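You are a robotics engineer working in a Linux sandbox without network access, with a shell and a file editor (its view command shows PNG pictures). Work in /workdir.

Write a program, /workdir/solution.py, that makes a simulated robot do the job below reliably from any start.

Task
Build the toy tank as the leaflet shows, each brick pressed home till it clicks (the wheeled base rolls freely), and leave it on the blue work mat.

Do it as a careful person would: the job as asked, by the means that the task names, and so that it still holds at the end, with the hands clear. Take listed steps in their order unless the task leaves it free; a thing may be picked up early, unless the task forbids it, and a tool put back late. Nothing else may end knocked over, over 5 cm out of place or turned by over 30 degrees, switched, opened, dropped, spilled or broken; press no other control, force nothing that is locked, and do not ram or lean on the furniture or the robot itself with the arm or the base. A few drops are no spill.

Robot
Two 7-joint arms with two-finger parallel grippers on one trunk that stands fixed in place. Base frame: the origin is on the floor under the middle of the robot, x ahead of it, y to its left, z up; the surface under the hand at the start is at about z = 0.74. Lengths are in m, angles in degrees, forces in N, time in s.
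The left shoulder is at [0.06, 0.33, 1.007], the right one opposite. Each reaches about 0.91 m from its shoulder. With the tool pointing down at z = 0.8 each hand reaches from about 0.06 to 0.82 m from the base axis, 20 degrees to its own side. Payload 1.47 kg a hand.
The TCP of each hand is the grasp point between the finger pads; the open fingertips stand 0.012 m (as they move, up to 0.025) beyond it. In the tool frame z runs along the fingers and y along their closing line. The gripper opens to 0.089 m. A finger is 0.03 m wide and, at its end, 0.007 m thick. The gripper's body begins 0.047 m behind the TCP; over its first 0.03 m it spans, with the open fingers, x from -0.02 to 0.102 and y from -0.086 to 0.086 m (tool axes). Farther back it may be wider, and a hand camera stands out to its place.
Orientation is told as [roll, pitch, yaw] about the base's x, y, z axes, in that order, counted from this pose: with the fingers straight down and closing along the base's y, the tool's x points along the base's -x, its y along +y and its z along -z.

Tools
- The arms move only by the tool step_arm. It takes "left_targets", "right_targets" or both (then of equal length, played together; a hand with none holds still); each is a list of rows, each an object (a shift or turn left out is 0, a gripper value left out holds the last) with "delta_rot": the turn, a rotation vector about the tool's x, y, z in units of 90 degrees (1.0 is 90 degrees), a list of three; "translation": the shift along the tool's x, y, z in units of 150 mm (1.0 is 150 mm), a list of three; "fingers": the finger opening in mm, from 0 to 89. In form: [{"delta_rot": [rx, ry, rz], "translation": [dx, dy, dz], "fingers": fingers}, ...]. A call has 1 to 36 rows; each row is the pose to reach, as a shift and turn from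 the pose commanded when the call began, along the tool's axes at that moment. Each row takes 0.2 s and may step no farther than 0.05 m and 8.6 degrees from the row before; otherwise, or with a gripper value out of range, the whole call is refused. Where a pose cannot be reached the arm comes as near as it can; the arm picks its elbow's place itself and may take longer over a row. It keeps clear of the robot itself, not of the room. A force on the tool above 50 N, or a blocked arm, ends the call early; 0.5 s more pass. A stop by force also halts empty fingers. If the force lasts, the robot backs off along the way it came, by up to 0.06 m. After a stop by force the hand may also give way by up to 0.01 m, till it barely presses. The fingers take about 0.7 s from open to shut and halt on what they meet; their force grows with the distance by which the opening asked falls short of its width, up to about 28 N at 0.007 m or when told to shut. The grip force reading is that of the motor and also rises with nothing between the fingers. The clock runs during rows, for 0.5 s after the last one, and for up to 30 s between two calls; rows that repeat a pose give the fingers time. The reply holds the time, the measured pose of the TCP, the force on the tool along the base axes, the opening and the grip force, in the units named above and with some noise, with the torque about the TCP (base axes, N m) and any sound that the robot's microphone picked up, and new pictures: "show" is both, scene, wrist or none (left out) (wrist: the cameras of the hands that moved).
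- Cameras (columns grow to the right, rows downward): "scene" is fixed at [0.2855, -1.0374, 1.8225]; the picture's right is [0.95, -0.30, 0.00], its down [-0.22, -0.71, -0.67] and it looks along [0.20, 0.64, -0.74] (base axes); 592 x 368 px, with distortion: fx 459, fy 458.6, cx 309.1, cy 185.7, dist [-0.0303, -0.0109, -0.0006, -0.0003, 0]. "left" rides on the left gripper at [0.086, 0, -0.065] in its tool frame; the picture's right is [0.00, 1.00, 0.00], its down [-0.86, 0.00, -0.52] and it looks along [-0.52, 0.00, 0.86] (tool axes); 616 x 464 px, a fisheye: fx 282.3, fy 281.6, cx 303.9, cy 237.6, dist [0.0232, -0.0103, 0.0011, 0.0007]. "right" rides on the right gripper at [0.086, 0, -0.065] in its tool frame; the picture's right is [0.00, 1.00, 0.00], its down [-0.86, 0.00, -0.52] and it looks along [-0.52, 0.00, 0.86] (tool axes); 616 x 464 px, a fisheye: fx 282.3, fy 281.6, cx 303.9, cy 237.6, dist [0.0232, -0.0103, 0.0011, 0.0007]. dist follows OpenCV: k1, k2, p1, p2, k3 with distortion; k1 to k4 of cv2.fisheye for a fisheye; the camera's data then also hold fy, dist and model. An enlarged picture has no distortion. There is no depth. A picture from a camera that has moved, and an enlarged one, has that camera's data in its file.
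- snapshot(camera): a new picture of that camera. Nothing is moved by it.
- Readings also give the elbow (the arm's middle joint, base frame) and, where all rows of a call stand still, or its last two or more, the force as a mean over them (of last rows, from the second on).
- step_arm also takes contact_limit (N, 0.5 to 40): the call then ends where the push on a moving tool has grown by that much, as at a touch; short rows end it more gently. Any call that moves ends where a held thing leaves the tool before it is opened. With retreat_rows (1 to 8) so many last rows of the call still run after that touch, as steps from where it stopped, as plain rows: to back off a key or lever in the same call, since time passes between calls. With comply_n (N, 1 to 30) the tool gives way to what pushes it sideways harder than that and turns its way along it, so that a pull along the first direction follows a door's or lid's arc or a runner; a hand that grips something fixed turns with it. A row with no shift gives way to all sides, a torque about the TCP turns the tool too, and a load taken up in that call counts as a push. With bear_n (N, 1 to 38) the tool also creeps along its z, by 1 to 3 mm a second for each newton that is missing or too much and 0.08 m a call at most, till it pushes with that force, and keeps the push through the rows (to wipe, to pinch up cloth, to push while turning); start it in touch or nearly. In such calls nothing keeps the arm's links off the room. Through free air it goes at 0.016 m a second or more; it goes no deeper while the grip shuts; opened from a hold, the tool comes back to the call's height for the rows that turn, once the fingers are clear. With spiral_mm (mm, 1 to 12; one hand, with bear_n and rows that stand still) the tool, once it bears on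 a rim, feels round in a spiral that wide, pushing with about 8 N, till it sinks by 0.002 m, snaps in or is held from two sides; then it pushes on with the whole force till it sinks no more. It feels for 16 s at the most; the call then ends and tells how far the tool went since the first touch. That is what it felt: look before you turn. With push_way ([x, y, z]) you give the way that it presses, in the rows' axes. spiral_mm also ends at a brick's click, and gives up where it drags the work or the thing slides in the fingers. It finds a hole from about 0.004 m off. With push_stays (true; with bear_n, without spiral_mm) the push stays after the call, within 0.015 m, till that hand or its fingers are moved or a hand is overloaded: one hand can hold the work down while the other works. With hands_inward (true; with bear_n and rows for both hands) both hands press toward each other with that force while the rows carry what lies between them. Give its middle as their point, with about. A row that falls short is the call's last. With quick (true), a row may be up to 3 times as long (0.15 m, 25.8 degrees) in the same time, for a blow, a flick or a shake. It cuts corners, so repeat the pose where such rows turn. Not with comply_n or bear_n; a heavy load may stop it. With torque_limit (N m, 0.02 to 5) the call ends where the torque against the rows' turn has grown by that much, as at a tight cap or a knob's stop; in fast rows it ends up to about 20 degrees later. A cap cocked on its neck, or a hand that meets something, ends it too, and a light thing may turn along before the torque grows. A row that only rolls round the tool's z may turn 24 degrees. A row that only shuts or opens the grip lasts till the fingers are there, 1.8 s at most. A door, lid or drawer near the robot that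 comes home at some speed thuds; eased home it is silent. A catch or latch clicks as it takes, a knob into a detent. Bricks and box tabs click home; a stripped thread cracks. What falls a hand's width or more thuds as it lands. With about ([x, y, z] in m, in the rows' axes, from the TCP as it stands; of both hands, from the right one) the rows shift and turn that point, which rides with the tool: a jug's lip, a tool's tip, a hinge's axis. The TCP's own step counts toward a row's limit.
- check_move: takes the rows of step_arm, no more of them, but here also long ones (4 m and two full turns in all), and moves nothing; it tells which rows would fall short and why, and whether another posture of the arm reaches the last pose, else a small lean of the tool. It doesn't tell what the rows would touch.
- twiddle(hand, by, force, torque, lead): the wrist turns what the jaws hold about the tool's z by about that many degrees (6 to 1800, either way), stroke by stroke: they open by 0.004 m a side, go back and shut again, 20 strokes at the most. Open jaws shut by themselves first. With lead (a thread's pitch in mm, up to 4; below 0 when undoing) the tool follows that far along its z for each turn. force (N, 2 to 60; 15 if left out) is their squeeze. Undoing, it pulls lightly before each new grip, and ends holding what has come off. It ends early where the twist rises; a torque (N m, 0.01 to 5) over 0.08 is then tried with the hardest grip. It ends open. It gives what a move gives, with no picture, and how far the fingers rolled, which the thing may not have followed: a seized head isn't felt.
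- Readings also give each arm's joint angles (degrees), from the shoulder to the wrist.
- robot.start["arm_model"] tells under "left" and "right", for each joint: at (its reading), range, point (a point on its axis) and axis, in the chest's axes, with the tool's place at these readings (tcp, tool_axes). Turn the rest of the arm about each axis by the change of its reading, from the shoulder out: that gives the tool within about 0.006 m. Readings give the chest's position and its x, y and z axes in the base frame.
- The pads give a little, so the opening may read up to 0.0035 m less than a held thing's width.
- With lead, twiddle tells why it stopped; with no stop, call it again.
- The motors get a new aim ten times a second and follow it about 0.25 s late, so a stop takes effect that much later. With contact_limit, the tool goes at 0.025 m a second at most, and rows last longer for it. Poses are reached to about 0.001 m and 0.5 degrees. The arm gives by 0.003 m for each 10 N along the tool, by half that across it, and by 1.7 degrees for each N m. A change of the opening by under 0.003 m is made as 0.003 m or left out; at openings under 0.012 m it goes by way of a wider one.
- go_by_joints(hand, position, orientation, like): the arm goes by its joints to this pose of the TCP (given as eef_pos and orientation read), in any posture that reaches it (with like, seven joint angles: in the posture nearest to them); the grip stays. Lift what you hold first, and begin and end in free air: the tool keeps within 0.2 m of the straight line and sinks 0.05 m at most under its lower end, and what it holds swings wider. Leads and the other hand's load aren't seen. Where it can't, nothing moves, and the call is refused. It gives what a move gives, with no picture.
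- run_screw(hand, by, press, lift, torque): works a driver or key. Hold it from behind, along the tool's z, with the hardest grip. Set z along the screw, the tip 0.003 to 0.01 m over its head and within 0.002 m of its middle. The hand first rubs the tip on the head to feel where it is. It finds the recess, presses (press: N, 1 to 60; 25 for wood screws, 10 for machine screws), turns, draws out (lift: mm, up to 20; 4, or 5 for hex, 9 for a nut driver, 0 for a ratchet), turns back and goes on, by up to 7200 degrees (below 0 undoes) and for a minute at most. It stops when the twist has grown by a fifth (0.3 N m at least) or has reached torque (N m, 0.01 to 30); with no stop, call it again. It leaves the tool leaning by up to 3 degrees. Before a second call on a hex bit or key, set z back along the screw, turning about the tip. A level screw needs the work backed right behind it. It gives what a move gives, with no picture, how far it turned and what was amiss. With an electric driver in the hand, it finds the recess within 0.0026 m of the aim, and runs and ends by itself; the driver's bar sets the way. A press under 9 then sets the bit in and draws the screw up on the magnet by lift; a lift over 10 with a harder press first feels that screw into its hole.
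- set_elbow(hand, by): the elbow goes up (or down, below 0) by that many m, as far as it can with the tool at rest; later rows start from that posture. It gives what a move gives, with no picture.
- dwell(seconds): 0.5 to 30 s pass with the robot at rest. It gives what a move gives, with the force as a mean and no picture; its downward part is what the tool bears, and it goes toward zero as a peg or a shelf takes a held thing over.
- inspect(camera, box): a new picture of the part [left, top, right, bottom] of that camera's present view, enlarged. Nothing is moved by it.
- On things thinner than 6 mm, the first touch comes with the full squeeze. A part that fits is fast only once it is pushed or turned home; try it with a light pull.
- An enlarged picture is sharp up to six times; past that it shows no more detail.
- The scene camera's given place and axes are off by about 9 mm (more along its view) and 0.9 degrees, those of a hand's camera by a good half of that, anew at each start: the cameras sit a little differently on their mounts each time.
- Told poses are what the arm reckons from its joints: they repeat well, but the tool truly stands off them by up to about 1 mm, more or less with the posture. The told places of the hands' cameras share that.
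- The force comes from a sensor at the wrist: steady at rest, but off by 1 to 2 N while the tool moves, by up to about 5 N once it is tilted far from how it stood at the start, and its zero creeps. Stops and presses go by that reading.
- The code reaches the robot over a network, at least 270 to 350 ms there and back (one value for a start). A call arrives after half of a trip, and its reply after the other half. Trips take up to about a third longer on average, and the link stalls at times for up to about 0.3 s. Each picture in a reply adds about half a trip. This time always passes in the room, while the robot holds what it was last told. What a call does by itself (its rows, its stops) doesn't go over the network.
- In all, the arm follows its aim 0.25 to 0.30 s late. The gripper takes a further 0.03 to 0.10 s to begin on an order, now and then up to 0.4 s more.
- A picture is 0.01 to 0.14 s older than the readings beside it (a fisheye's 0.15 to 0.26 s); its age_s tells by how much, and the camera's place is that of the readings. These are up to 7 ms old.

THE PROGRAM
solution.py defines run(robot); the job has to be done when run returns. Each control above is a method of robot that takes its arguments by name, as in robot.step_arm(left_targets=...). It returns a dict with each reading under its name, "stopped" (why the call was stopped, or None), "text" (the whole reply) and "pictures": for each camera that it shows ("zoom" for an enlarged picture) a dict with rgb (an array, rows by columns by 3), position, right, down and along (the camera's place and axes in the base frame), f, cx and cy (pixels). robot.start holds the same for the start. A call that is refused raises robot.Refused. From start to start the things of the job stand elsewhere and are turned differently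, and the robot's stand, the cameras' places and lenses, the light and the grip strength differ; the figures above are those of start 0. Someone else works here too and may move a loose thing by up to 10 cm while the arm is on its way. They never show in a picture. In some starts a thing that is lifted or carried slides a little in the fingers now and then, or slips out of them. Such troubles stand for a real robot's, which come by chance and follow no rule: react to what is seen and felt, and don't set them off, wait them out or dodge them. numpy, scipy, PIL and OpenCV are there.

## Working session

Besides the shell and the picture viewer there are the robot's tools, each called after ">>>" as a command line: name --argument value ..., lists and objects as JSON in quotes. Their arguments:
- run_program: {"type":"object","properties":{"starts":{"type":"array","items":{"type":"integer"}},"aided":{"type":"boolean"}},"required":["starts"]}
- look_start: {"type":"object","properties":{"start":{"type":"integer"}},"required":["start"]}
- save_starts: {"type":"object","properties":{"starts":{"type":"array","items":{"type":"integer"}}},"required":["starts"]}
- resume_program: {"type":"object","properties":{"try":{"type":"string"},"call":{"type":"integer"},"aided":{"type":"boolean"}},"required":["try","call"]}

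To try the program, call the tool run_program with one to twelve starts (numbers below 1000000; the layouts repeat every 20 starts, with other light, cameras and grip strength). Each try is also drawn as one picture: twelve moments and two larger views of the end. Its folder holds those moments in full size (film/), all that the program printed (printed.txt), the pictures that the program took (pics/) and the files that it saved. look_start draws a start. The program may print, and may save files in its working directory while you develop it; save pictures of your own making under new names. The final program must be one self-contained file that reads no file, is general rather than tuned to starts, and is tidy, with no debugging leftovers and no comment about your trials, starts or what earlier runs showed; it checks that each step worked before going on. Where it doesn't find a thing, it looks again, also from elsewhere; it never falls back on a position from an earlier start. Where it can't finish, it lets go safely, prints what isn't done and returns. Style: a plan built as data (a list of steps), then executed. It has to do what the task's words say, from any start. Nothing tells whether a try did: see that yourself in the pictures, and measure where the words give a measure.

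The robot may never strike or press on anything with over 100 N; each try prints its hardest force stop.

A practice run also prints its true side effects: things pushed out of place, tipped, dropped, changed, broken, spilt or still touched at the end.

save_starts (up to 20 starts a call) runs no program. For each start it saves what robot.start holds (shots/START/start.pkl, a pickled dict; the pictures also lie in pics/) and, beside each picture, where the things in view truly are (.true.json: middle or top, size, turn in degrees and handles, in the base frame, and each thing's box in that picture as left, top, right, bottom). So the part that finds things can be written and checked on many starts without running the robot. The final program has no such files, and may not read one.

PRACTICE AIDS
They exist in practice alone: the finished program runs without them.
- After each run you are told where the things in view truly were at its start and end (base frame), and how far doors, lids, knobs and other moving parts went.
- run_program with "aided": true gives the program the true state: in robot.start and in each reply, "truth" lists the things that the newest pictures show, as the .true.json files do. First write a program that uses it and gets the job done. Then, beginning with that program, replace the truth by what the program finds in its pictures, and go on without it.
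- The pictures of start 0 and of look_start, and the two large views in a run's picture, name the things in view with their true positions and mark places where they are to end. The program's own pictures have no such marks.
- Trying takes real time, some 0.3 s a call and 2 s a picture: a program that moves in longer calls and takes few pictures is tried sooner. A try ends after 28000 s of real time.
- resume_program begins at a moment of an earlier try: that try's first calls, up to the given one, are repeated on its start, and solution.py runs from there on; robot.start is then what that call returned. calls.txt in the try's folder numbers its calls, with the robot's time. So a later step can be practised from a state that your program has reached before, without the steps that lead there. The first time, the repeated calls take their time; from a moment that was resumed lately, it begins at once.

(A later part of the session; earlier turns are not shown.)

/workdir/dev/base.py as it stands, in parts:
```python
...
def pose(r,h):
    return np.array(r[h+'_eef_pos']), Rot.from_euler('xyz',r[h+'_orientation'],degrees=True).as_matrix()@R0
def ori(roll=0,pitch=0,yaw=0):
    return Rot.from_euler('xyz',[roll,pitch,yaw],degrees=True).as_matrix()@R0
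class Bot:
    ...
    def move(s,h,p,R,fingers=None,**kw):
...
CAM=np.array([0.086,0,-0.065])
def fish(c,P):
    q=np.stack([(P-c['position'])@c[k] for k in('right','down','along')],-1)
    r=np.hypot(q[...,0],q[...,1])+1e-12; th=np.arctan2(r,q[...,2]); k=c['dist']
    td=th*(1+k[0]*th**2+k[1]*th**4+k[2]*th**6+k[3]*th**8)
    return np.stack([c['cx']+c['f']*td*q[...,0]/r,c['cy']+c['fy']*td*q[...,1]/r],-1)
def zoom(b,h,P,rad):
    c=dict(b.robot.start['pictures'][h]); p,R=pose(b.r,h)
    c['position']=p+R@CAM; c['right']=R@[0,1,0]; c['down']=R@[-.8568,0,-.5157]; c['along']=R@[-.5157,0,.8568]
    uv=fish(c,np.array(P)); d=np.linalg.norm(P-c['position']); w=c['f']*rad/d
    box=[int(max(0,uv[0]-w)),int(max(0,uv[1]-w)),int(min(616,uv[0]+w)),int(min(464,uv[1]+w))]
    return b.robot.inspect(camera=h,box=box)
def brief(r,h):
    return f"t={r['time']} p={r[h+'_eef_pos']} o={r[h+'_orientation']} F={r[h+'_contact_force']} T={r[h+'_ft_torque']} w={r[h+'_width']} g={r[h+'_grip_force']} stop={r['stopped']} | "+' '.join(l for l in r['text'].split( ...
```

```bash
cd /workdir; cut -c1-130 runs/005_start0/printed.txt | grep -v "stop=stopped"; cat > dev/mont.py <<'EOF'
import sys
from PIL import Image
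def mont(fs,out='/tmp/m.png',cols=3,size=None):
    ims=[Image.open(f).convert('RGB') for f in fs]
    if size: ims=[i.resize((size,int(size*i.height/i.width)),Image.LANCZOS) for i in ims]
    w=max(i.width for i in ims);h=max(i.height for i in ims)
    cols=min(cols,len(ims))
    W=Image.new('RGB',(w*cols,h*((len(ims)+cols-1)//cols)))
    for k,i in enumerate(ims): W.paste(i,((k%cols)*w,(k//cols)*h))
    W.save(out)
if __name__=='__main__':
    mont(sys.argv[3:],cols=int(sys.argv[1]),size=int(sys.argv[2]) or None)
EOF
python3 dev/mont.py 3 0 runs/005_start0/pics/*zoom.png
```

```text
t=3.9 p=[0.5798, -0.3479, 0.8656] o=[0.0, 0.1, -18.0] F=[-0.3, -0.2, -0.3] T=[0.03, -0.06, 0.01] w=0.0887 g=0.0 stop=None | 
t=7.5 p=[0.6325, -0.3653, 0.8607] o=[0.0, 30.3, -18.0] F=[-0.9, 0.5, 0.1] T=[-0.07, -0.12, -0.01] w=0.0887 g=0.1 stop=None | 
t=12.2 p=[0.5089, -0.3247, 0.8453] o=[-0.1, -34.9, -17.9] F=[0.8, -0.6, 0.0] T=[0.08, 0.1, 0.05] w=0.0887 g=0.2 stop=None | 
89 t=18.7 p=[0.6194, -0.5508, 0.7735] o=[-0.2, 0.1, 0.0] F=[-0.3, 0.1, -0.3] T=[0.0, -0.04, 0.02] w=0.0887 g=0.0 stop=None | 
   t=22.3 p=[0.6206, -0.5492, 0.7522] o=[-0.2, 0.1, 0.0] F=[-0.2, -0.1, 0.5] T=[0.05, -0.03, 0.0] w=0.0887 g=0.5 stop=None | 
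70 t=26.8 p=[0.6208, -0.5497, 0.7753] o=[0.3, -0.1, 0.0] F=[-0.1, 0.1, -0.4] T=[0.0, -0.01, 0.01] w=0.0699 g=0.0 stop=None | 
   t=29.9 p=[0.6203, -0.5503, 0.7584] o=[-0.2, 0.1, 0.0] F=[0.0, -0.2, 0.3] T=[0.05, 0.01, 0.01] w=0.0699 g=0.2 stop=None | 
64 t=34.3 p=[0.6199, -0.5497, 0.7757] o=[-0.2, 0.2, 0.0] F=[0.0, 0.1, 0.2] T=[0.0, 0.0, 0.0] w=0.0641 g=0.1 stop=None | 
   t=37.4 p=[0.6205, -0.5496, 0.76] o=[0.0, -0.2, 0.0] F=[-0.2, -0.3, 0.1] T=[0.05, -0.03, 0.01] w=0.0641 g=0.1 stop=None | 
48 t=41.8 p=[0.6196, -0.5504, 0.7756] o=[0.1, 0.3, 0.0] F=[0.0, 0.1, 0.0] T=[-0.02, 0.02, 0.01] w=0.0481 g=0.1 stop=None | 
   t=44.7 p=[0.6206, -0.5502, 0.763] o=[0.1, 0.2, 0.0] F=[0.3, 0.4, 0.8] T=[-0.01, 0.03, 0.01] w=0.0481 g=0.0 stop=None | 
32 t=49.0 p=[0.6203, -0.5491, 0.7756] o=[0.0, -0.2, 0.0] F=[0.1, 0.2, -0.4] T=[-0.04, 0.01, 0.01] w=0.0319 g=0.0 stop=None | 
   t=52.0 p=[0.6203, -0.5502, 0.7647] o=[0.1, 0.2, 0.0] F=[0.2, -0.1, 0.3] T=[0.0, 0.03, 0.01] w=0.0319 g=0.1 stop=None | 
16 t=56.8 p=[0.6204, -0.5491, 0.7753] o=[0.1, 0.3, 0.0] F=[0.2, -0.2, 0.1] T=[0.03, 0.02, 0.01] w=0.0159 g=0.1 stop=None | 
   t=59.7 p=[0.6203, -0.5501, 0.765] o=[0.1, 0.3, 0.0] F=[0.1, 0.2, -0.1] T=[-0.02, 0.03, 0.02] w=0.0159 g=0.2 stop=None | 
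0 t=63.5 p=[0.62, -0.549, 0.7749] o=[0.0, -0.2, 0.0] F=[0.0, -0.1, 0.1] T=[0.02, 0.01, 0.01] w=0.0 g=22.7 stop=None | 
   t=66.4 p=[0.62, -0.5498, 0.7641] o=[0.0, -0.2, 0.0] F=[0.1, 0.0, 0.2] T=[0.01, 0.01, 0.0] w=0.0 g=22.6 stop=None | 
```

View /tmp/m.png

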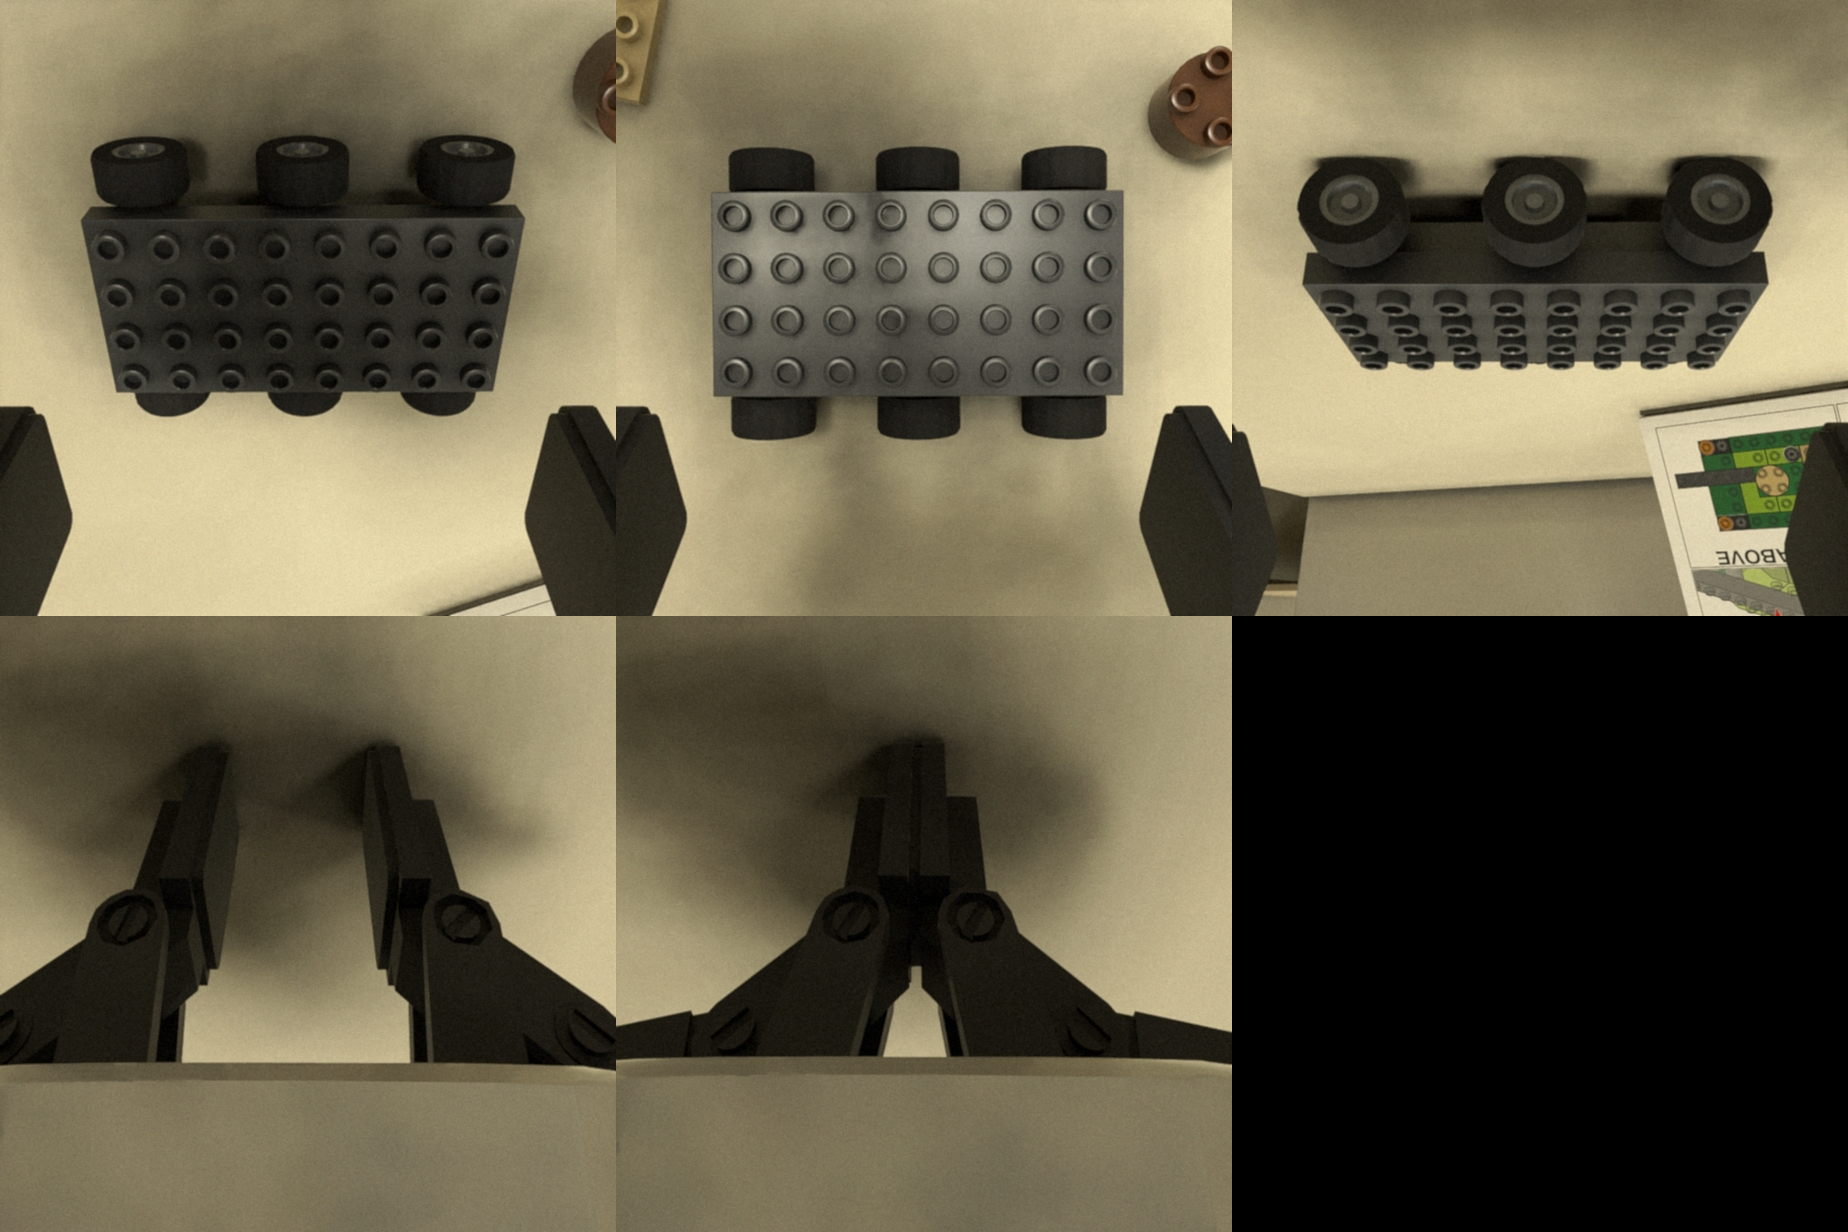

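```bash
cd /workdir
cat > dev/geo.py <<'EOF'
import numpy as np, cv2
from scipy.spatial.transform import Rotation as Rot
from scipy.spatial import ConvexHull

PITCH, LEVEL, STUD_H, STUD_R, HOLE_R = 16.0, 6.4, 4.2, 4.7, 3.1
BASE_H = 32.0

def frame(xyz=(0,0,0), yaw=0., pitch=0., roll=0.):
    T=np.eye(4); T[:3,:3]=Rot.from_euler('xyz',[roll,pitch,yaw],degrees=True).as_matrix(); T[:3,3]=xyz; return T
def nudge(v):
    T=np.eye(4); T[:3,:3]=Rot.from_rotvec(v[3:],degrees=True).as_matrix(); T[:3,3]=v[:3]; return T
def params(T):
    return np.r_[T[:3,3],Rot.from_matrix(T[:3,:3]).as_rotvec(degrees=True)]
inv=np.linalg.inv
def apply(T,P): return np.asarray(P,float)@T[:3,:3].T+T[:3,3]

class Shape:
    def __init__(s):
        s.hulls=[]; s.cyls=np.zeros((0,5)); s.pts=np.zeros((0,3)); s.tan=np.zeros((0,3)); s.kind=np.zeros(0,int)
    def edge(s,P,T,kind):
        s.pts=np.vstack([s.pts,P]); s.tan=np.vstack([s.tan,T]); s.kind=np.r_[s.kind,np.full(len(P),kind)]
    def line(s,a,b,kind=0):
        a=np.array(a,float);b=np.array(b,float); L=np.linalg.norm(b-a); n=max(1,int(L/1.5))
        t=(np.arange(n)+.5)/n; t=(1+t*(L-2))/L
        s.edge(a+t[:,None]*(b-a),np.tile((b-a)/L,(n,1)),kind)
    def circle(s,x,y,z,r,kind):
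        n=int(2*np.pi*r/1.5)//2*2; a=np.arange(n)*2*np.pi/n
        s.edge(np.c_[x+r*np.cos(a),y+r*np.sin(a),np.full(n,z)],np.c_[-np.sin(a),np.cos(a),0*a],kind)
    def prism(s,outline,y0,y1,edges=True):
        V=np.array([(x,y,z) for x,z in outline for y in (y0,y1)],float)
        s.hulls.append(np.unique(ConvexHull(V).equations.round(6),axis=0))
        if edges:
            for (x,z),(xn,zn) in zip(outline,outline[1:]+outline[:1]):
                s.line((x,y0,z),(x,y1,z),int(z==0))
                for y in (y0,y1): s.line((x,y,z),(xn,y,zn),int(z==zn==0))
    def box(s,x0,x1,y0,y1,z0,z1,edges=True):
        s.prism([(x0,z0),(x1,z0),(x1,z1),(x0,z1)],y0,y1,edges)
    def cyl(s,x,y,r,z0,z1,stud=False):
        s.cyls=np.vstack([s.cyls,[x,y,r,z0,z1]])
        s.circle(x,y,z1,r,2 if stud else 0); s.circle(x,y,z0,r,4 if stud else 1)
        if stud: s.circle(x,y,z1,HOLE_R,3)
    def studs(s,xs,ys,z):
        for x in xs:
            for y in ys: s.cyl(x,y,STUD_R,z,z+STUD_H,True)
    def add(s,o,T):
        Ti=inv(T); s.hulls+=[h@Ti for h in o.hulls]
        if len(o.cyls):
            c=o.cyls.copy(); c[:,:2]=apply(T,np.c_[c[:,:2],0*c[:,0]])[:,:2]; c[:,3:]+=T[2,3]; s.cyls=np.vstack([s.cyls,c])
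        s.pts=np.vstack([s.pts,apply(T,o.pts)]); s.tan=np.vstack([s.tan,o.tan@T[:3,:3].T]); s.kind=np.r_[s.kind,o.kind]
    def hides(s,P,eye,gap=0.25):
        D=eye-P; L=np.linalg.norm(D,axis=1); D=D/L[:,None]
        out=np.zeros(len(P),bool)
        with np.errstate(all='ignore'):
            for h in s.hulls:
                a=P@h[:,:3].T+h[:,3]+0.02; b=D@h[:,:3].T; b=np.where(np.abs(b)<1e-9,1e-9,b); t=-a/b
                t0=np.where(b<0,t,-np.inf).max(1); t1=np.where(b>0,t,np.inf).min(1)
                out|=np.minimum(t1,L)-np.maximum(t0,0)>gap
            if len(s.cyls):
                c=s.cyls; ox=P[:,:1]-c[:,0]; oy=P[:,1:2]-c[:,1]
                A=(D[:,:2]**2).sum(1)[:,None]+1e-12; B=ox*D[:,:1]+oy*D[:,1:2]; C=ox**2+oy**2-(c[:,2]-0.02)**2
                q=np.sqrt(B*B-A*C); za=(c[:,3]+.02-P[:,2:])/D[:,2:]; zb=(c[:,4]-.02-P[:,2:])/D[:,2:]
                t0=np.maximum(np.maximum((-B-q)/A,np.minimum(za,zb)),0); t1=np.minimum((-B+q)/A,np.maximum(za,zb))
                out|=(t1-t0>gap).any(1)
        return out
    def seen(s,eye):
        P,T,K=[s.pts],[s.tan],[s.kind]
        for x,y,r,z0,z1 in s.cyls:
            d=np.hypot(eye[0]-x,eye[1]-y)
            if d<2*r: continue
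            zs=np.arange(z0+1.3,z1-1,1.5)
            for sg in(-1,1):
                a=np.arctan2(eye[1]-y,eye[0]-x)+sg*np.arccos(r/d)
                P.append(np.c_[0*zs+x+r*np.cos(a),0*zs+y+r*np.sin(a),zs]); T.append(np.tile([0,0,1.],(len(zs),1))); K.append(np.full(len(zs),5 if r==STUD_R else 0))
        P,T,K=np.vstack(P),np.vstack(T),np.concatenate(K)
        ok=~s.hides(P,eye)
        return P[ok],T[ok],K[ok]

def row(n): return (np.arange(n)-(n-1)/2)*PITCH
GAP=0.1
def brick(nx,ny,lv):
    s=Shape(); a,b=nx*8-GAP,ny*8-GAP; s.box(-a,a,-b,b,0,lv*LEVEL); s.studs(row(nx),row(ny),lv*LEVEL); return s
def slope():
    s=Shape(); a=16-GAP; s.prism([(-a,0),(a,0),(a,4.),(0,19.2),(-a,19.2)],-32+GAP,32-GAP); s.studs([-8],row(4),19.2); return s
def rnd(n,lv):
    s=Shape(); s.cyl(0,0,n*8-GAP,0,lv*LEVEL); s.studs(row(n),row(n),lv*LEVEL); return s
def base():
    s=Shape(); s.box(-64+GAP,64-GAP,-32+GAP,32-GAP,BASE_H-9.6,BASE_H); s.studs(row(8),row(4),BASE_H)
    a=np.arange(16)*np.pi/8
    for x in(-48,0,48):
        for y0,y1 in((-45,-33),(33,45)):
            s.prism([(x+14*np.cos(t),14+14*np.sin(t)) for t in a],y0,y1,False)
    return s

class View:
    def __init__(s,pic,mount=None):
        s.rgb=pic['rgb']; s.f=pic['f']; s.c=np.array([pic['cx'],pic['cy']])
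        s.told=np.eye(4); s.told[:3,:3]=Rot.from_matrix(np.c_[pic['right'],pic['down'],pic['along']]).as_matrix(); s.told[:3,3]=np.array(pic['position'])*1000
        s.T=s.told@(np.eye(4) if mount is None else mount)
        s.img=cv2.GaussianBlur(s.rgb.astype(np.float32),(0,0),1.0)
    def project(s,Q): return s.c+s.f*Q[...,:2]/Q[...,2:]
    def edges(s,T,shape,blockers=()):
        eye=apply(inv(T),s.T[:3,3]); P,Tn,K=shape.seen(eye)
        for Tb,b in blockers:
            ok=~b.hides(apply(inv(Tb)@T,P),apply(inv(Tb),s.T[:3,3])); P,Tn,K=P[ok],Tn[ok],K[ok]
        M=inv(s.T)@T; uv=s.project(apply(M,P)); t=s.project(apply(M,P+0.1*Tn))-uv
        n=np.linalg.norm(t,axis=1); ok=(uv>6).all(1)&(uv<np.array(s.rgb.shape[1::-1])-7).all(1)&(n>1e-3)
        t=t/np.maximum(n,1e-9)[:,None]
        return P[ok],uv[ok],np.c_[-t[:,1],t[:,0]][ok],K[ok]
    def profile(s,uv,nrm,R):
        k=np.arange(-R-1,R+2); tan=np.c_[nrm[:,1],-nrm[:,0]]
        acc=0
        for o in(-1.5,0,1.5):
            m=(uv[:,None]+o*tan[:,None]+k[None,:,None]*nrm[:,None]).astype(np.float32)
            acc=acc+cv2.remap(s.img,m[...,0],m[...,1],cv2.INTER_LINEAR,borderMode=cv2.BORDER_REPLICATE)/3
        g=np.linalg.norm(acc[:,2:]-acc[:,:-2],axis=2)/2
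        return g,acc.mean((1,2))
    def match(s,uv,nrm,R):
        g,lum=s.profile(uv,nrm,R+1); k=np.arange(-R,R+1)
        mid=g[:,1:-1]; peak=(mid>=g[:,:-2])&(mid>g[:,2:])
        sc=np.where(peak,np.sqrt(mid)*np.exp(-.5*(k/(0.7*R))**2),0); i=sc.argmax(1); j=np.arange(len(uv))
        a,b,c=g[j,i],g[j,i+1],g[j,i+2]
        off=k[i]+np.clip(0.5*(a-c)/np.minimum(a-2*b+c,-1e-6),-1,1)
        w=np.where(sc[j,i]>0,np.clip((b-0.8)/(1.5+0.03*lum),0,1),0)
        return off,w
    def draw(s,items,scale=1):
        im=cv2.resize((255*(s.rgb/255.)**0.7).astype(np.uint8),None,fx=scale,fy=scale,interpolation=cv2.INTER_CUBIC)
        for T,shape,bl in items:
            for u in s.edges(T,shape,bl)[1]: cv2.circle(im,tuple(np.round(((u+.5)*scale-.5)*16).astype(int).tolist()),8,(255,0,0),-1,cv2.LINE_AA,4)
        return im[...,::-1]
KW=np.array([1,0.3,1,1,0.3,1.])
def adjust(terms,x0,prior,ranges=(3,2,1.2,0.7,0.5)):
    """terms: list of (view, shape, fn(x)->(camera pose, part pose), blockers)."""
    x=np.array(x0,float); x0=x.copy(); prior=np.array(prior,float)
    for rng in ranges:
        data=[]
        for v,shape,fn,bl in terms:
            v.T,T=fn(x); P,uv,nrm,K=v.edges(T,shape,bl)
            if len(P)<5: continue
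            ppm=v.f/np.median(apply(inv(v.T)@T,P)[:,2]); R=max(2,int(round(rng*ppm)))
            off,w=v.match(uv,nrm,R); data.append((v,fn,P,nrm,(uv*nrm).sum(1)+off,w*KW[K],R,K,ppm))
        def res(x):
            out=[]
            for v,fn,P,nrm,tg,w,R,K,ppm in data:
                C,T=fn(x); out.append((v.project(apply(inv(C)@T,P))*nrm).sum(1)-tg)
            return np.concatenate(out)
        w=np.concatenate([d[5] for d in data]); sg=np.concatenate([np.full(len(d[5]),max(0.8,0.35*d[6])) for d in data])
        r=res(x); J=np.stack([(res(x+0.01*e)-r)/0.01 for e in np.eye(len(x))],1); dx=0*x
        for _ in range(6):
            W=0.1*w/(1+((r+J@dx)/sg)**2)**2
            H=J.T@(W[:,None]*J)+np.diag(prior**-2.)
            dx=-np.linalg.solve(H,J.T@(W*r)+(x-x0)/prior**2)
        x=x+dx
    r=res(x); good=(w*(np.abs(r)<1.5)).sum()/np.concatenate([KW[d[7]] for d in data]).sum()
    for v,shape,fn,bl in terms: v.T=fn(x)[0]
    return x,good,np.sqrt(np.diag(inv(H))),(r,w,np.concatenate([d[7] for d in data]),np.concatenate([np.full(len(d[5]),d[8]) for d in data]))
def search(v,shape,T,span,yaws,step=1.0,blockers=()):
    """coarse search over shifts in the part's plane and yaws"""
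    ppm=v.f/apply(inv(v.T),T[:3,3])[2]
    L=cv2.GaussianBlur(np.log(v.rgb.astype(np.float32)+15),(0,0),max(1,0.4*step*ppm))
    gx=cv2.Sobel(L,cv2.CV_32F,1,0)/8*ppm; gy=cv2.Sobel(L,cv2.CV_32F,0,1)/8*ppm
    G=np.dstack([(gx*gx).sum(2),(gx*gy).sum(2),(gy*gy).sum(2)])
    g=np.arange(-span,span+.01,step); S=np.stack(np.meshgrid(g,g,[0.]),-1).reshape(-1,3); best=(-1,T)
    for yaw in yaws:
        Ty=T@frame(yaw=yaw); P,uv,n,K=v.edges(Ty,shape,blockers)
        if len(P)<10: continue
        i=np.random.RandomState(0).permutation(len(P))[:400]; P,n,K=P[i],n[i],K[i]
        m=v.project(apply(inv(v.T)@Ty,P[None]+S[:,None])).astype(np.float32)
        q=cv2.remap(G,m[...,0],m[...,1],cv2.INTER_NEAREST)
        e=np.sqrt(np.maximum(q[...,0]*n[:,0]**2+2*q[...,1]*n[:,0]*n[:,1]+q[...,2]*n[:,1]**2,0))
        sc=(e/(e+0.3))@KW[K]/KW[K].sum(); k=sc.argmax()
        if sc[k]>best[0]: best=(sc[k],Ty@frame(S[k]))
    return best
def load(fn,mount=None):
    import json
    c=json.load(open(fn.replace('.png','.json'))); c['rgb']=cv2.imread(fn)[...,::-1].copy(); return View(c,mount)
EOF
cat > /tmp/t1.py <<'EOF'
import sys; sys.path.insert(0,'/workdir/dev')
from geo import *
import glob,time
np.set_printoptions(precision=2,suppress=True)
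fs=sorted(glob.glob('/workdir/runs/005_start0/pics/*zoom.png'))[:3]
B=base(); vs=[load(f) for f in fs]; Ts=[]
for v in vs:
    t=time.time()
    sc,T=search(v,B,frame((597,-353,740),-108),10,np.arange(-3,4,1.5))
    x,good,sd,_=adjust([(v,B,lambda x:(v.told,T@nudge(x)),())],np.zeros(6),[9,9,9,3,3,3],(3,3,2,2,1.2,1.2,.7,.5))
    T=T@nudge(x); Ts.append(T); print(sc,params(T),good,sd,time.time()-t)
    r,w,K,ppm=_
cv2.imwrite('/tmp/m.png',np.hstack([v.draw([(T,B,())],1)[100:470] for v,T in zip(vs,Ts)]))
from scipy.optimize import least_squares
def f(x):
    C=nudge(x[:6]); TB=frame(x[6:9],x[9])
    return np.concatenate([params(inv(TB)@v.told@C@inv(v.told)@T) for v,T in zip(vs,Ts)]+[x[:6]*0.01])
s=least_squares(f,np.r_[np.zeros(6),597,-353,740,-108]); print(s.x,s.fun)
EOF
python3 /tmp/t1.py
```

```text
0.359303609050816 [ 593.82 -353.52  733.8     0.77   -0.29 -107.52] 0.45918374001132456 [0.2  0.36 0.37 0.33 0.36 0.22] 0.21628880500793457
0.3319342117057632 [ 592.38 -352.94  730.26   -0.2     0.6  -107.79] 0.8454145629042109 [0.14 0.3  0.2  0.54 0.3  0.07] 0.18576478958129883
0.3400398820758074 [ 583.52 -357.47  740.06   -0.35    0.13 -107.88] 0.3183106456282546 [0.14 0.56 0.21 0.21 0.18 0.34] 0.17909789085388184
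[  15.46  -11.89    0.21   -0.1    -1.21    1.75  585.03 -341.31  728.94
 -109.63] [-2.42  2.19 -1.28  0.69  0.25 -0.01 -1.9  -1.08  1.01 -0.4  -1.01  0.08
  4.32 -1.12  0.27 -0.18  0.93 -0.07  0.15 -0.12  0.   -0.   -0.01  0.02]
```

View /tmp/m.png

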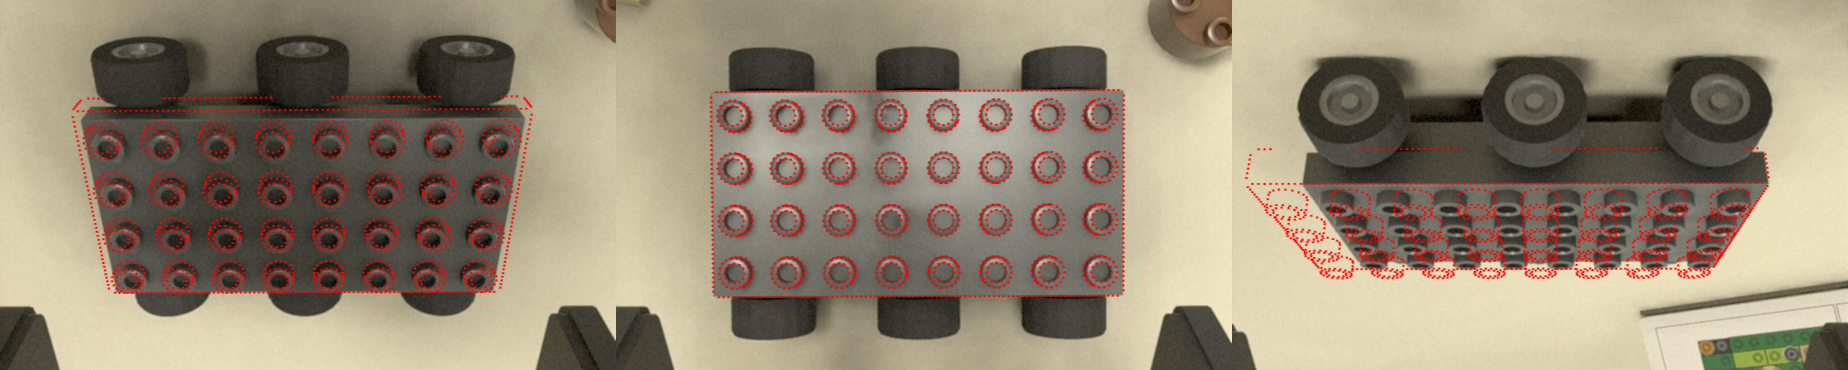

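```bash
cd /workdir; cat > /tmp/t1.py <<'EOF'
import sys; sys.path.insert(0,'/workdir/dev')
from geo import *
import glob,time
np.set_printoptions(precision=2,suppress=True,linewidth=150)
fs=sorted(glob.glob('/workdir/runs/005_start0/pics/*zoom.png'))[:3]
B=base(); vs=[load(f) for f in fs]; Ts=[]
for v in vs:
    t=time.time(); c=[]
    for d in range(-15,16,3):
        T=frame((597,-353,740),-108); T[:3,3]+=d*v.T[:3,2]
        c.append(search(v,B,T,10,[0]))
    sc,T=max(c,key=lambda a:a[0])
    x,good,sd,_=adjust([(v,B,lambda x:(v.told,T@nudge(x)),())],np.zeros(6),[9,9,9,3,3,3],(3,3,2,2,1.2,1.2,.7,.5))
    T=T@nudge(x); Ts.append(T); print(sc,params(T),good,sd,time.time()-t)
    r,w,K,ppm=_
cv2.imwrite('/tmp/m.png',np.vstack([v.draw([(T,B,())],3)[400:1300,150:1700] for v,T in zip(vs,Ts)][::2]))
from scipy.optimize import least_squares
def f(x):
    C=nudge(x[:6]); TB=frame(x[6:9],x[9])
    return np.concatenate([params(inv(TB)@v.told@C@inv(v.told)@T) for v,T in zip(vs,Ts)]+[x[:6]*0.01])
s=least_squares(f,np.r_[np.zeros(6),597,-353,740,-108]); print(s.x,s.fun)
EOF
python3 /tmp/t1.py
```

```text
0.49908013403979923 [ 597.81 -354.76  728.5     0.24    0.43 -107.6 ] 0.8250029324431233 [0.11 0.22 0.2  0.23 0.22 0.13] 0.5585932731628418
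0.5261367127019695 [ 592.38 -352.94  730.25   -0.2     0.6  -107.79] 0.8445065658395496 [0.14 0.3  0.2  0.53 0.3  0.07] 0.5145390033721924
0.3873584222588005 [ 602.4  -358.63  733.44   -0.72    0.98 -107.55] 0.4056962477187413 [0.13 0.6  0.21 0.24 0.17 0.32] 0.5105195045471191
[  11.79    1.35  -10.78   -0.54   -0.33    0.33  598.44 -344.65  740.48 -108.05] [-0.76  0.   -1.06  0.36  0.27 -0.   -0.74  0.15  0.57  0.02 -0.16 -0.07  1.5  -0.16  0.49 -0.5   0.17  0.07  0.12  0.01 -0.11 -0.01 -0.    0.  ]
```

View /tmp/m.png

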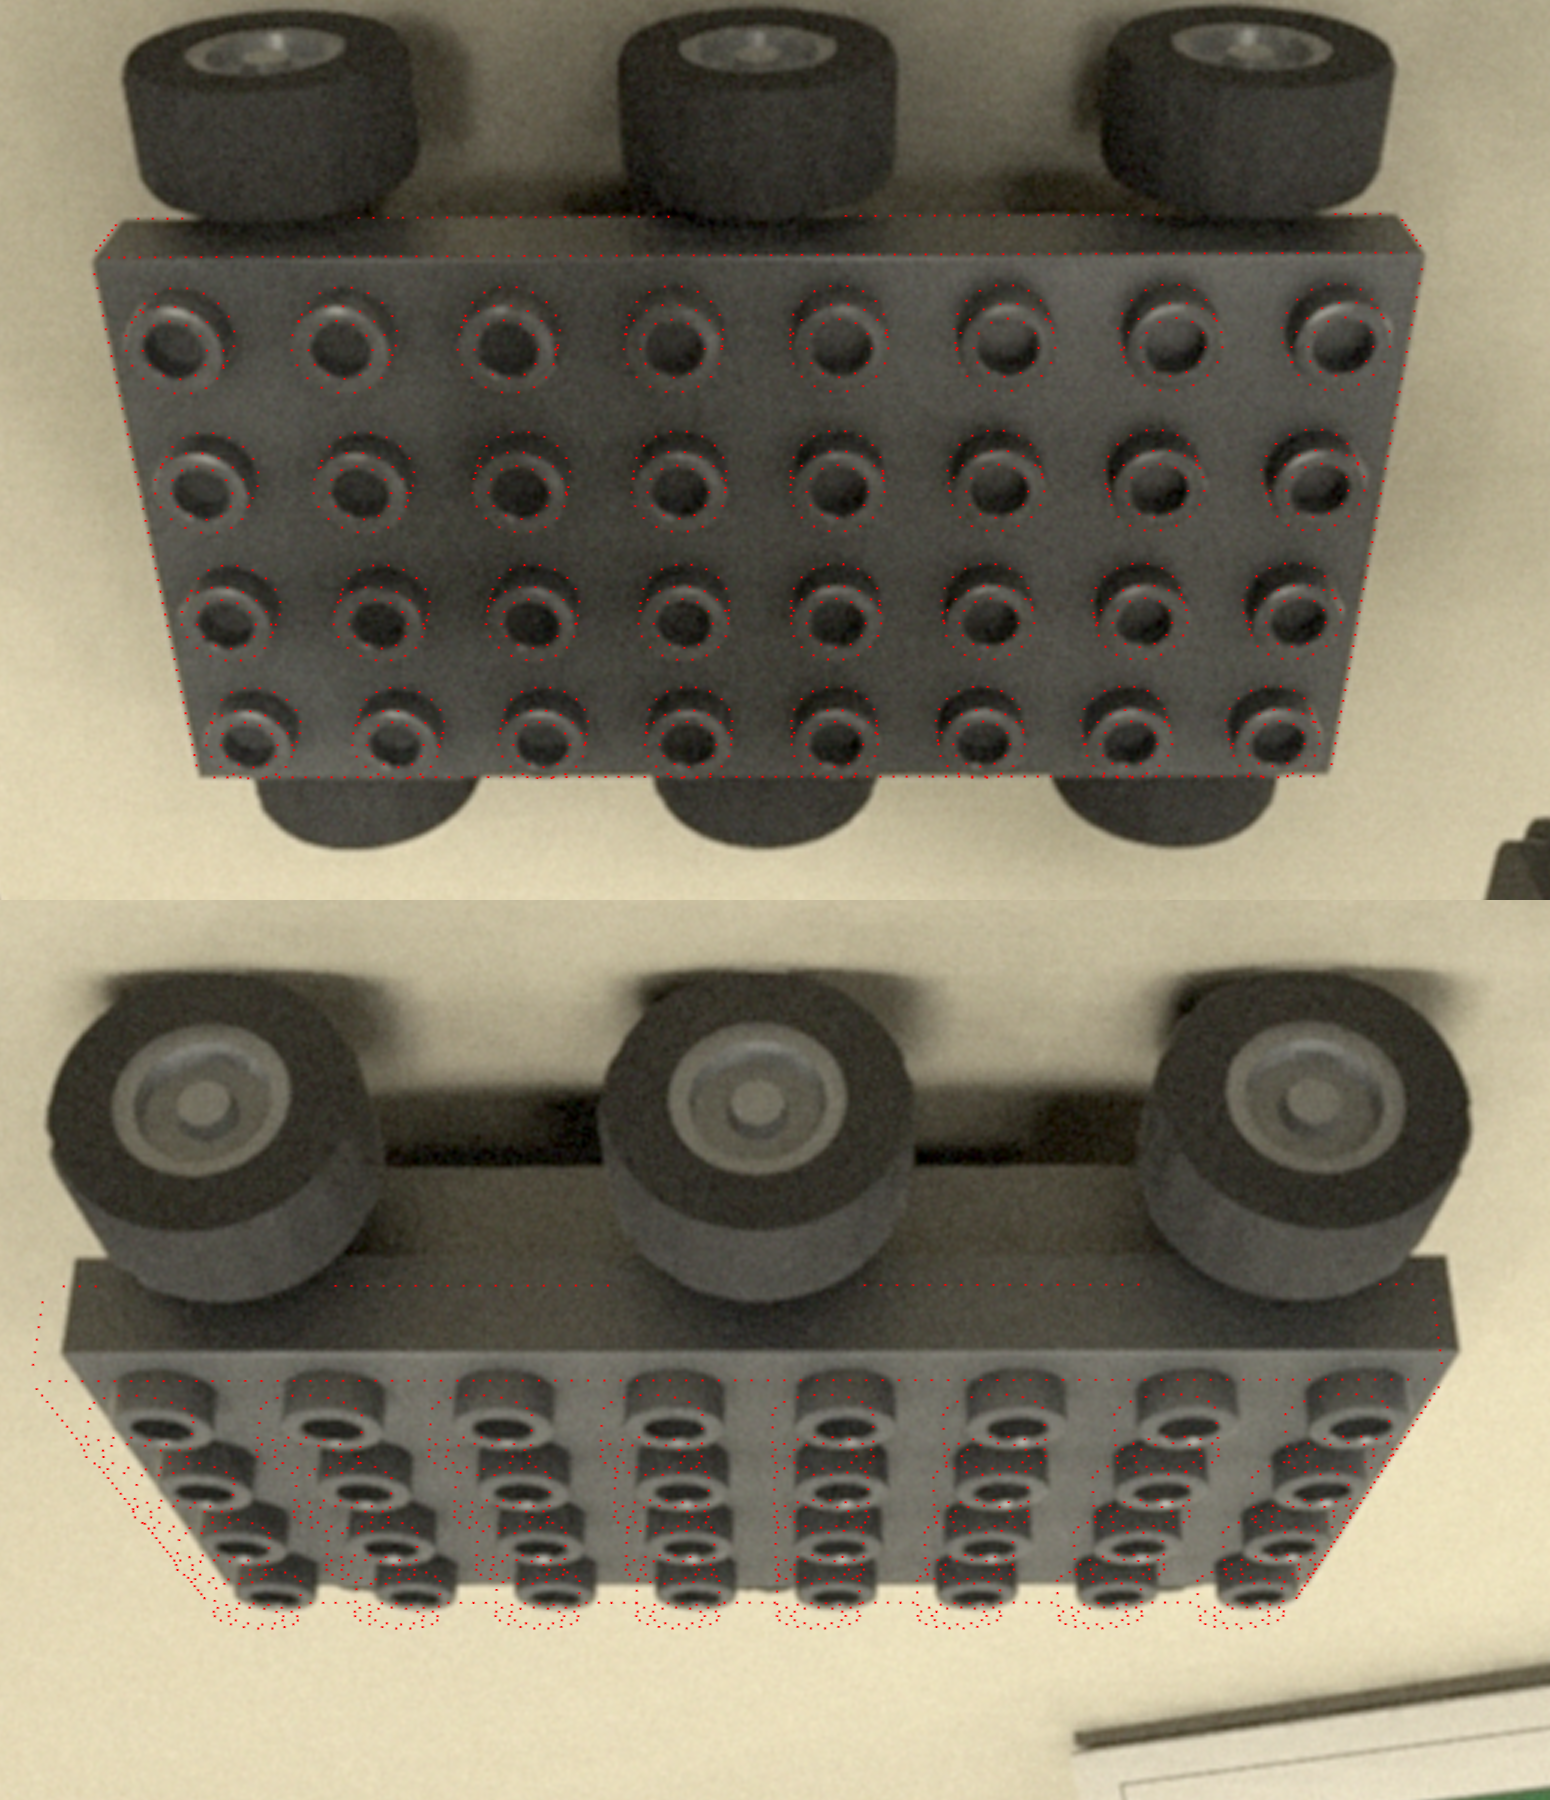

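```bash
cd /workdir; cat dev/base.py > solution.py; cat >> solution.py <<'EOF'
def run(robot):
    np.set_printoptions(precision=2,suppress=True,linewidth=150)
    b=Bot(robot); h='right'
    def err(p,R):
        q,Q=pose(b.r,h); return np.r_[(q-p)*1000,Rot.from_matrix(Q@R.T).as_rotvec(degrees=True)]
    def rel(rows,**kw):
        _,Q=pose(b.r,h)
        b.r=robot.step_arm(right_targets=[{'translation':(Q.T@np.array(d[:3])/150).tolist(),'delta_rot':(Q.T@np.array(d[3:])/90).tolist()} for d in rows],**kw)
    p=np.array([0.55,-0.05,0.85]);R=ori(0,0,20)
    b.move(h,p,R); print('arrive',err(p,R))
    for k in range(3):
        b.r=robot.dwell(seconds=0.5); print('dwell',err(p,R))
    for k in range(3):
        rel([np.zeros(6)]); print('zero row',err(p,R))
    for k in range(5):
        rel([-err(p,R)]); print('corr',err(p,R))
    for k in range(8):
        rel([[0,0,-1,0,0,0]]); p=p+[0,0,-0.001]; print('down1',err(p,R))
    for k in range(6):
        rel([[0.3,0,0,0,0,0]]); p=p+[0.0003,0,0]; print('x.3',err(p,R))
    for k in range(6):
        rel([[0,-0.3,0,0,0,0]]); p=p+[0,-0.0003,0]; print('y-.3',err(p,R))
    for k in range(3):
        rel([[0,0,10,0,0,0],[0,0,20,0,0,0]]); p=p+[0,0,0.02]; print('up20',err(p,R))
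        rel([[0,0,-10,0,0,0],[0,0,-20,0,0,0]]); p=p+[0,0,-0.02]; print('down20',err(p,R))
    B=np.array([0.597,-0.353,0.77])
    for yaw,pitch,d in ((-18,0,0.18),(-18,30,0.18),(50,0,0.18),(-90,0,0.18),(-90,30,0.18),(-18,-15,0.18)):
        R=ori(0,pitch,yaw); al=R@[-.5157,0,.8568]
        p=B-al*d-R@CAM
        r=b.move(h,p,R); print(brief(r,h)); zoom(b,h,B,0.08)
EOF
```

```text
(no output)
```

>>> run_program --starts '[0]'

```text
start 0: the program ran to its end; ended at 61 s after 50 calls; force stops 0; side effects: none; picture: runs/006_start0/film.png
truly, at the start (base frame, m): blue work mat top [0.55, -0.05, 0.742], turned -90.0 degrees; dark grey wheeled base middle [0.597, -0.353, 0.758], turned -108.0 degrees; black two-by-six building plate middle [0.627, 0.261, 0.745], turned -118.0 degrees; black two-by-six building plate middle [0.474, 0.16, 0.745], turned -174.0 degrees; black two-by-six building plate middle [0.407, -0.54, 0.745], turned -137.0 degrees; green two-by-six brick middle [0.494, 0.366, 0.752], turned 10.0 degrees; green two-by-six brick middle [0.46, 0.25, 0.752], turned -108.0 degrees; yellow round brick middle [0.404, 0.291, 0.752], turned 81.0 degrees; yellow round brick middle [0.372, -0.111, 0.752], turned 147.0 degrees; green two-by-four sloped brick middle [0.758, 0.2, 0.752], turned 133.0 degrees; beige two-by-four building plate middle [0.468, -0.423, 0.745], turned 150.0 degrees; grey round brick middle [0.586, 0.146, 0.752], turned -159.0 degrees; light green two-by-four sloped brick middle [0.365, 0.051, 0.752], turned -152.0 degrees; light green two-by-four brick middle [0.499, 0.54, 0.752], turned -86.0 degrees; brown round brick middle [0.567, -0.241, 0.752], turned 120.0 degrees; dark grey one-by-eight brick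 middle [0.383, -0.33, 0.752], turned 70.0 degrees
truly, at the end (base frame, m): blue work mat top [0.55, -0.05, 0.742], turned -90.0 degrees; dark grey wheeled base middle [0.597, -0.353, 0.758], turned -108.0 degrees; black two-by-six building plate middle [0.627, 0.261, 0.745], turned -118.0 degrees; black two-by-six building plate middle [0.474, 0.16, 0.745], turned -174.0 degrees; black two-by-six building plate middle [0.407, -0.54, 0.745], turned -137.0 degrees; green two-by-six brick middle [0.494, 0.366, 0.752], turned 10.0 degrees; green two-by-six brick middle [0.46, 0.25, 0.752], turned -108.0 degrees; yellow round brick middle [0.404, 0.291, 0.752], turned 81.0 degrees; yellow round brick middle [0.372, -0.111, 0.752], turned 147.0 degrees; green two-by-four sloped brick middle [0.758, 0.2, 0.752], turned 133.0 degrees; beige two-by-four building plate middle [0.468, -0.423, 0.745], turned 150.0 degrees; grey round brick middle [0.586, 0.146, 0.752], turned -159.0 degrees; light green two-by-four sloped brick middle [0.365, 0.051, 0.752], turned -152.0 degrees; light green two-by-four brick middle [0.499, 0.54, 0.752], turned -86.0 degrees; brown round brick middle [0.567, -0.241, 0.752], turned 120.0 degrees; dark grey one-by-eight brick middle [0.383, -0.33, 0.752], turned 70.0 degrees
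arrive [ 0.6   0.7   0.9   0.09  0.35 -0.  ]
dwell [ 0.   -0.3  -0.4   0.03  0.22 -0.1 ]
dwell [-0.1  -0.4  -0.4   0.03  0.22 -0.1 ]
dwell [-0.1  -0.3  -0.4   0.03  0.22 -0.1 ]
zero row [-0.1  -0.3  -0.4   0.03  0.22 -0.1 ]
zero row [-0.1  -0.3  -0.4   0.03  0.22 -0.1 ]
zero row [-0.1  -0.3  -0.4   0.03  0.22 -0.1 ]
corr [-0.3  -0.3  -0.5  -0.12 -0.26 -0.1 ]
corr [0.1  0.5  0.8  0.02 0.22 0.4 ]
corr [-0.3   0.7  -0.3  -0.12 -0.26 -0.1 ]
corr [ 0.9  -0.7  -0.1   0.03  0.22 -0.1 ]
corr [-0.4  -0.4  -0.1   0.03  0.22 -0.1 ]
down1 [-0.4  -0.4   0.2   0.03  0.22 -0.1 ]
down1 [-0.6  -0.5   0.1   0.03  0.22 -0.1 ]
down1 [-0.6  -0.5   0.2   0.03  0.22 -0.1 ]
down1 [-0.5  -0.5   0.1   0.03  0.22 -0.1 ]
down1 [-0.6  -0.5  -0.1   0.03  0.22 -0.1 ]
down1 [-0.7  -0.4  -0.1   0.03  0.22 -0.1 ]
down1 [-0.7  -0.7  -0.1   0.03  0.22 -0.1 ]
down1 [-0.5  -0.5  -0.1   0.03  0.22 -0.1 ]
x.3 [-0.9  -0.5  -0.1   0.03  0.22 -0.1 ]
x.3 [-1.1   0.6  -0.1   0.03  0.22 -0.1 ]
x.3 [ 0.    0.2  -0.1   0.03  0.22 -0.1 ]
x.3 [-0.4   0.3  -0.1   0.03  0.22 -0.1 ]
x.3 [-0.7   0.3  -0.1   0.03  0.22 -0.1 ]
x.3 [-0.1  -0.2  -0.2   0.03  0.22 -0.1 ]
y-.3 [-0.3   0.2  -0.3   0.03  0.22 -0.1 ]
y-.3 [-0.3   0.5  -0.3   0.03  0.22 -0.1 ]
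y-.3 [-0.5  -0.4  -0.1   0.03  0.22 -0.1 ]
y-.3 [-0.5   0.    0.    0.03  0.22 -0.1 ]
y-.3 [-0.5   0.3   0.    0.03  0.22 -0.1 ]
y-.3 [-0.9  -0.3  -0.4   0.03  0.22 -0.1 ]
up20 [-1.2  -0.3   0.4   0.32 -0.31 -0.2 ]
down20 [-0.7  -0.2   0.1   0.32 -0.31 -0.1 ]
up20 [-0.7   0.   -0.2   0.29 -0.21 -0.1 ]
down20 [-0.7  -0.4   0.3   0.29 -0.21 -0.1 ]
up20 [-0.3  -0.2   0.5   0.29 -0.21 -0.1 ]
down20 [-0.7  -0.2   0.5   0.26 -0.12 -0.1 ]
t=43.9 p=[0.591, -0.3507, 0.8597] o=[0.1, -0.1, -17.6] F=[-0.2, 0.5, -0.1] T=[-0.04, -0.02, 0.01] w=0.0887 g=0.1 stop=None | 
t=46.8 p=[0.6337, -0.3655, 0.8505] o=[-0.3, 30.1, -18.5] F=[-0.8, 0.7, 0.3] T=[-0.12, -0.11, -0.01] w=0.0887 g=0.1 stop=None | 
t=49.8 p=[0.6015, -0.3613, 0.8577] o=[3.4, 6.3, 34.5] F=[-0.4, 0.2, 0.0] T=[-0.04, -0.06, 0.0] w=0.0887 g=0.1 stop=None | 
t=55.2 p=[0.5975, -0.3448, 0.8582] o=[-0.3, -0.2, -89.9] F=[0.2, 0.1, 0.3] T=[-0.01, 0.01, 0.01] w=0.0887 g=0.1 stop=None | 
t=57.4 p=[0.5971, -0.3921, 0.8509] o=[0.4, 29.9, -90.0] F=[-0.7, 0.1, -0.8] T=[0.03, -0.13, -0.04] w=0.0887 g=0.1 stop=None | 
t=60.9 p=[0.5687, -0.3446, 0.8545] o=[-0.1, -14.7, -17.6] F=[0.1, 0.2, 0.0] T=[-0.03, 0.02, 0.01] w=0.0887 g=0.0 stop=None |
```

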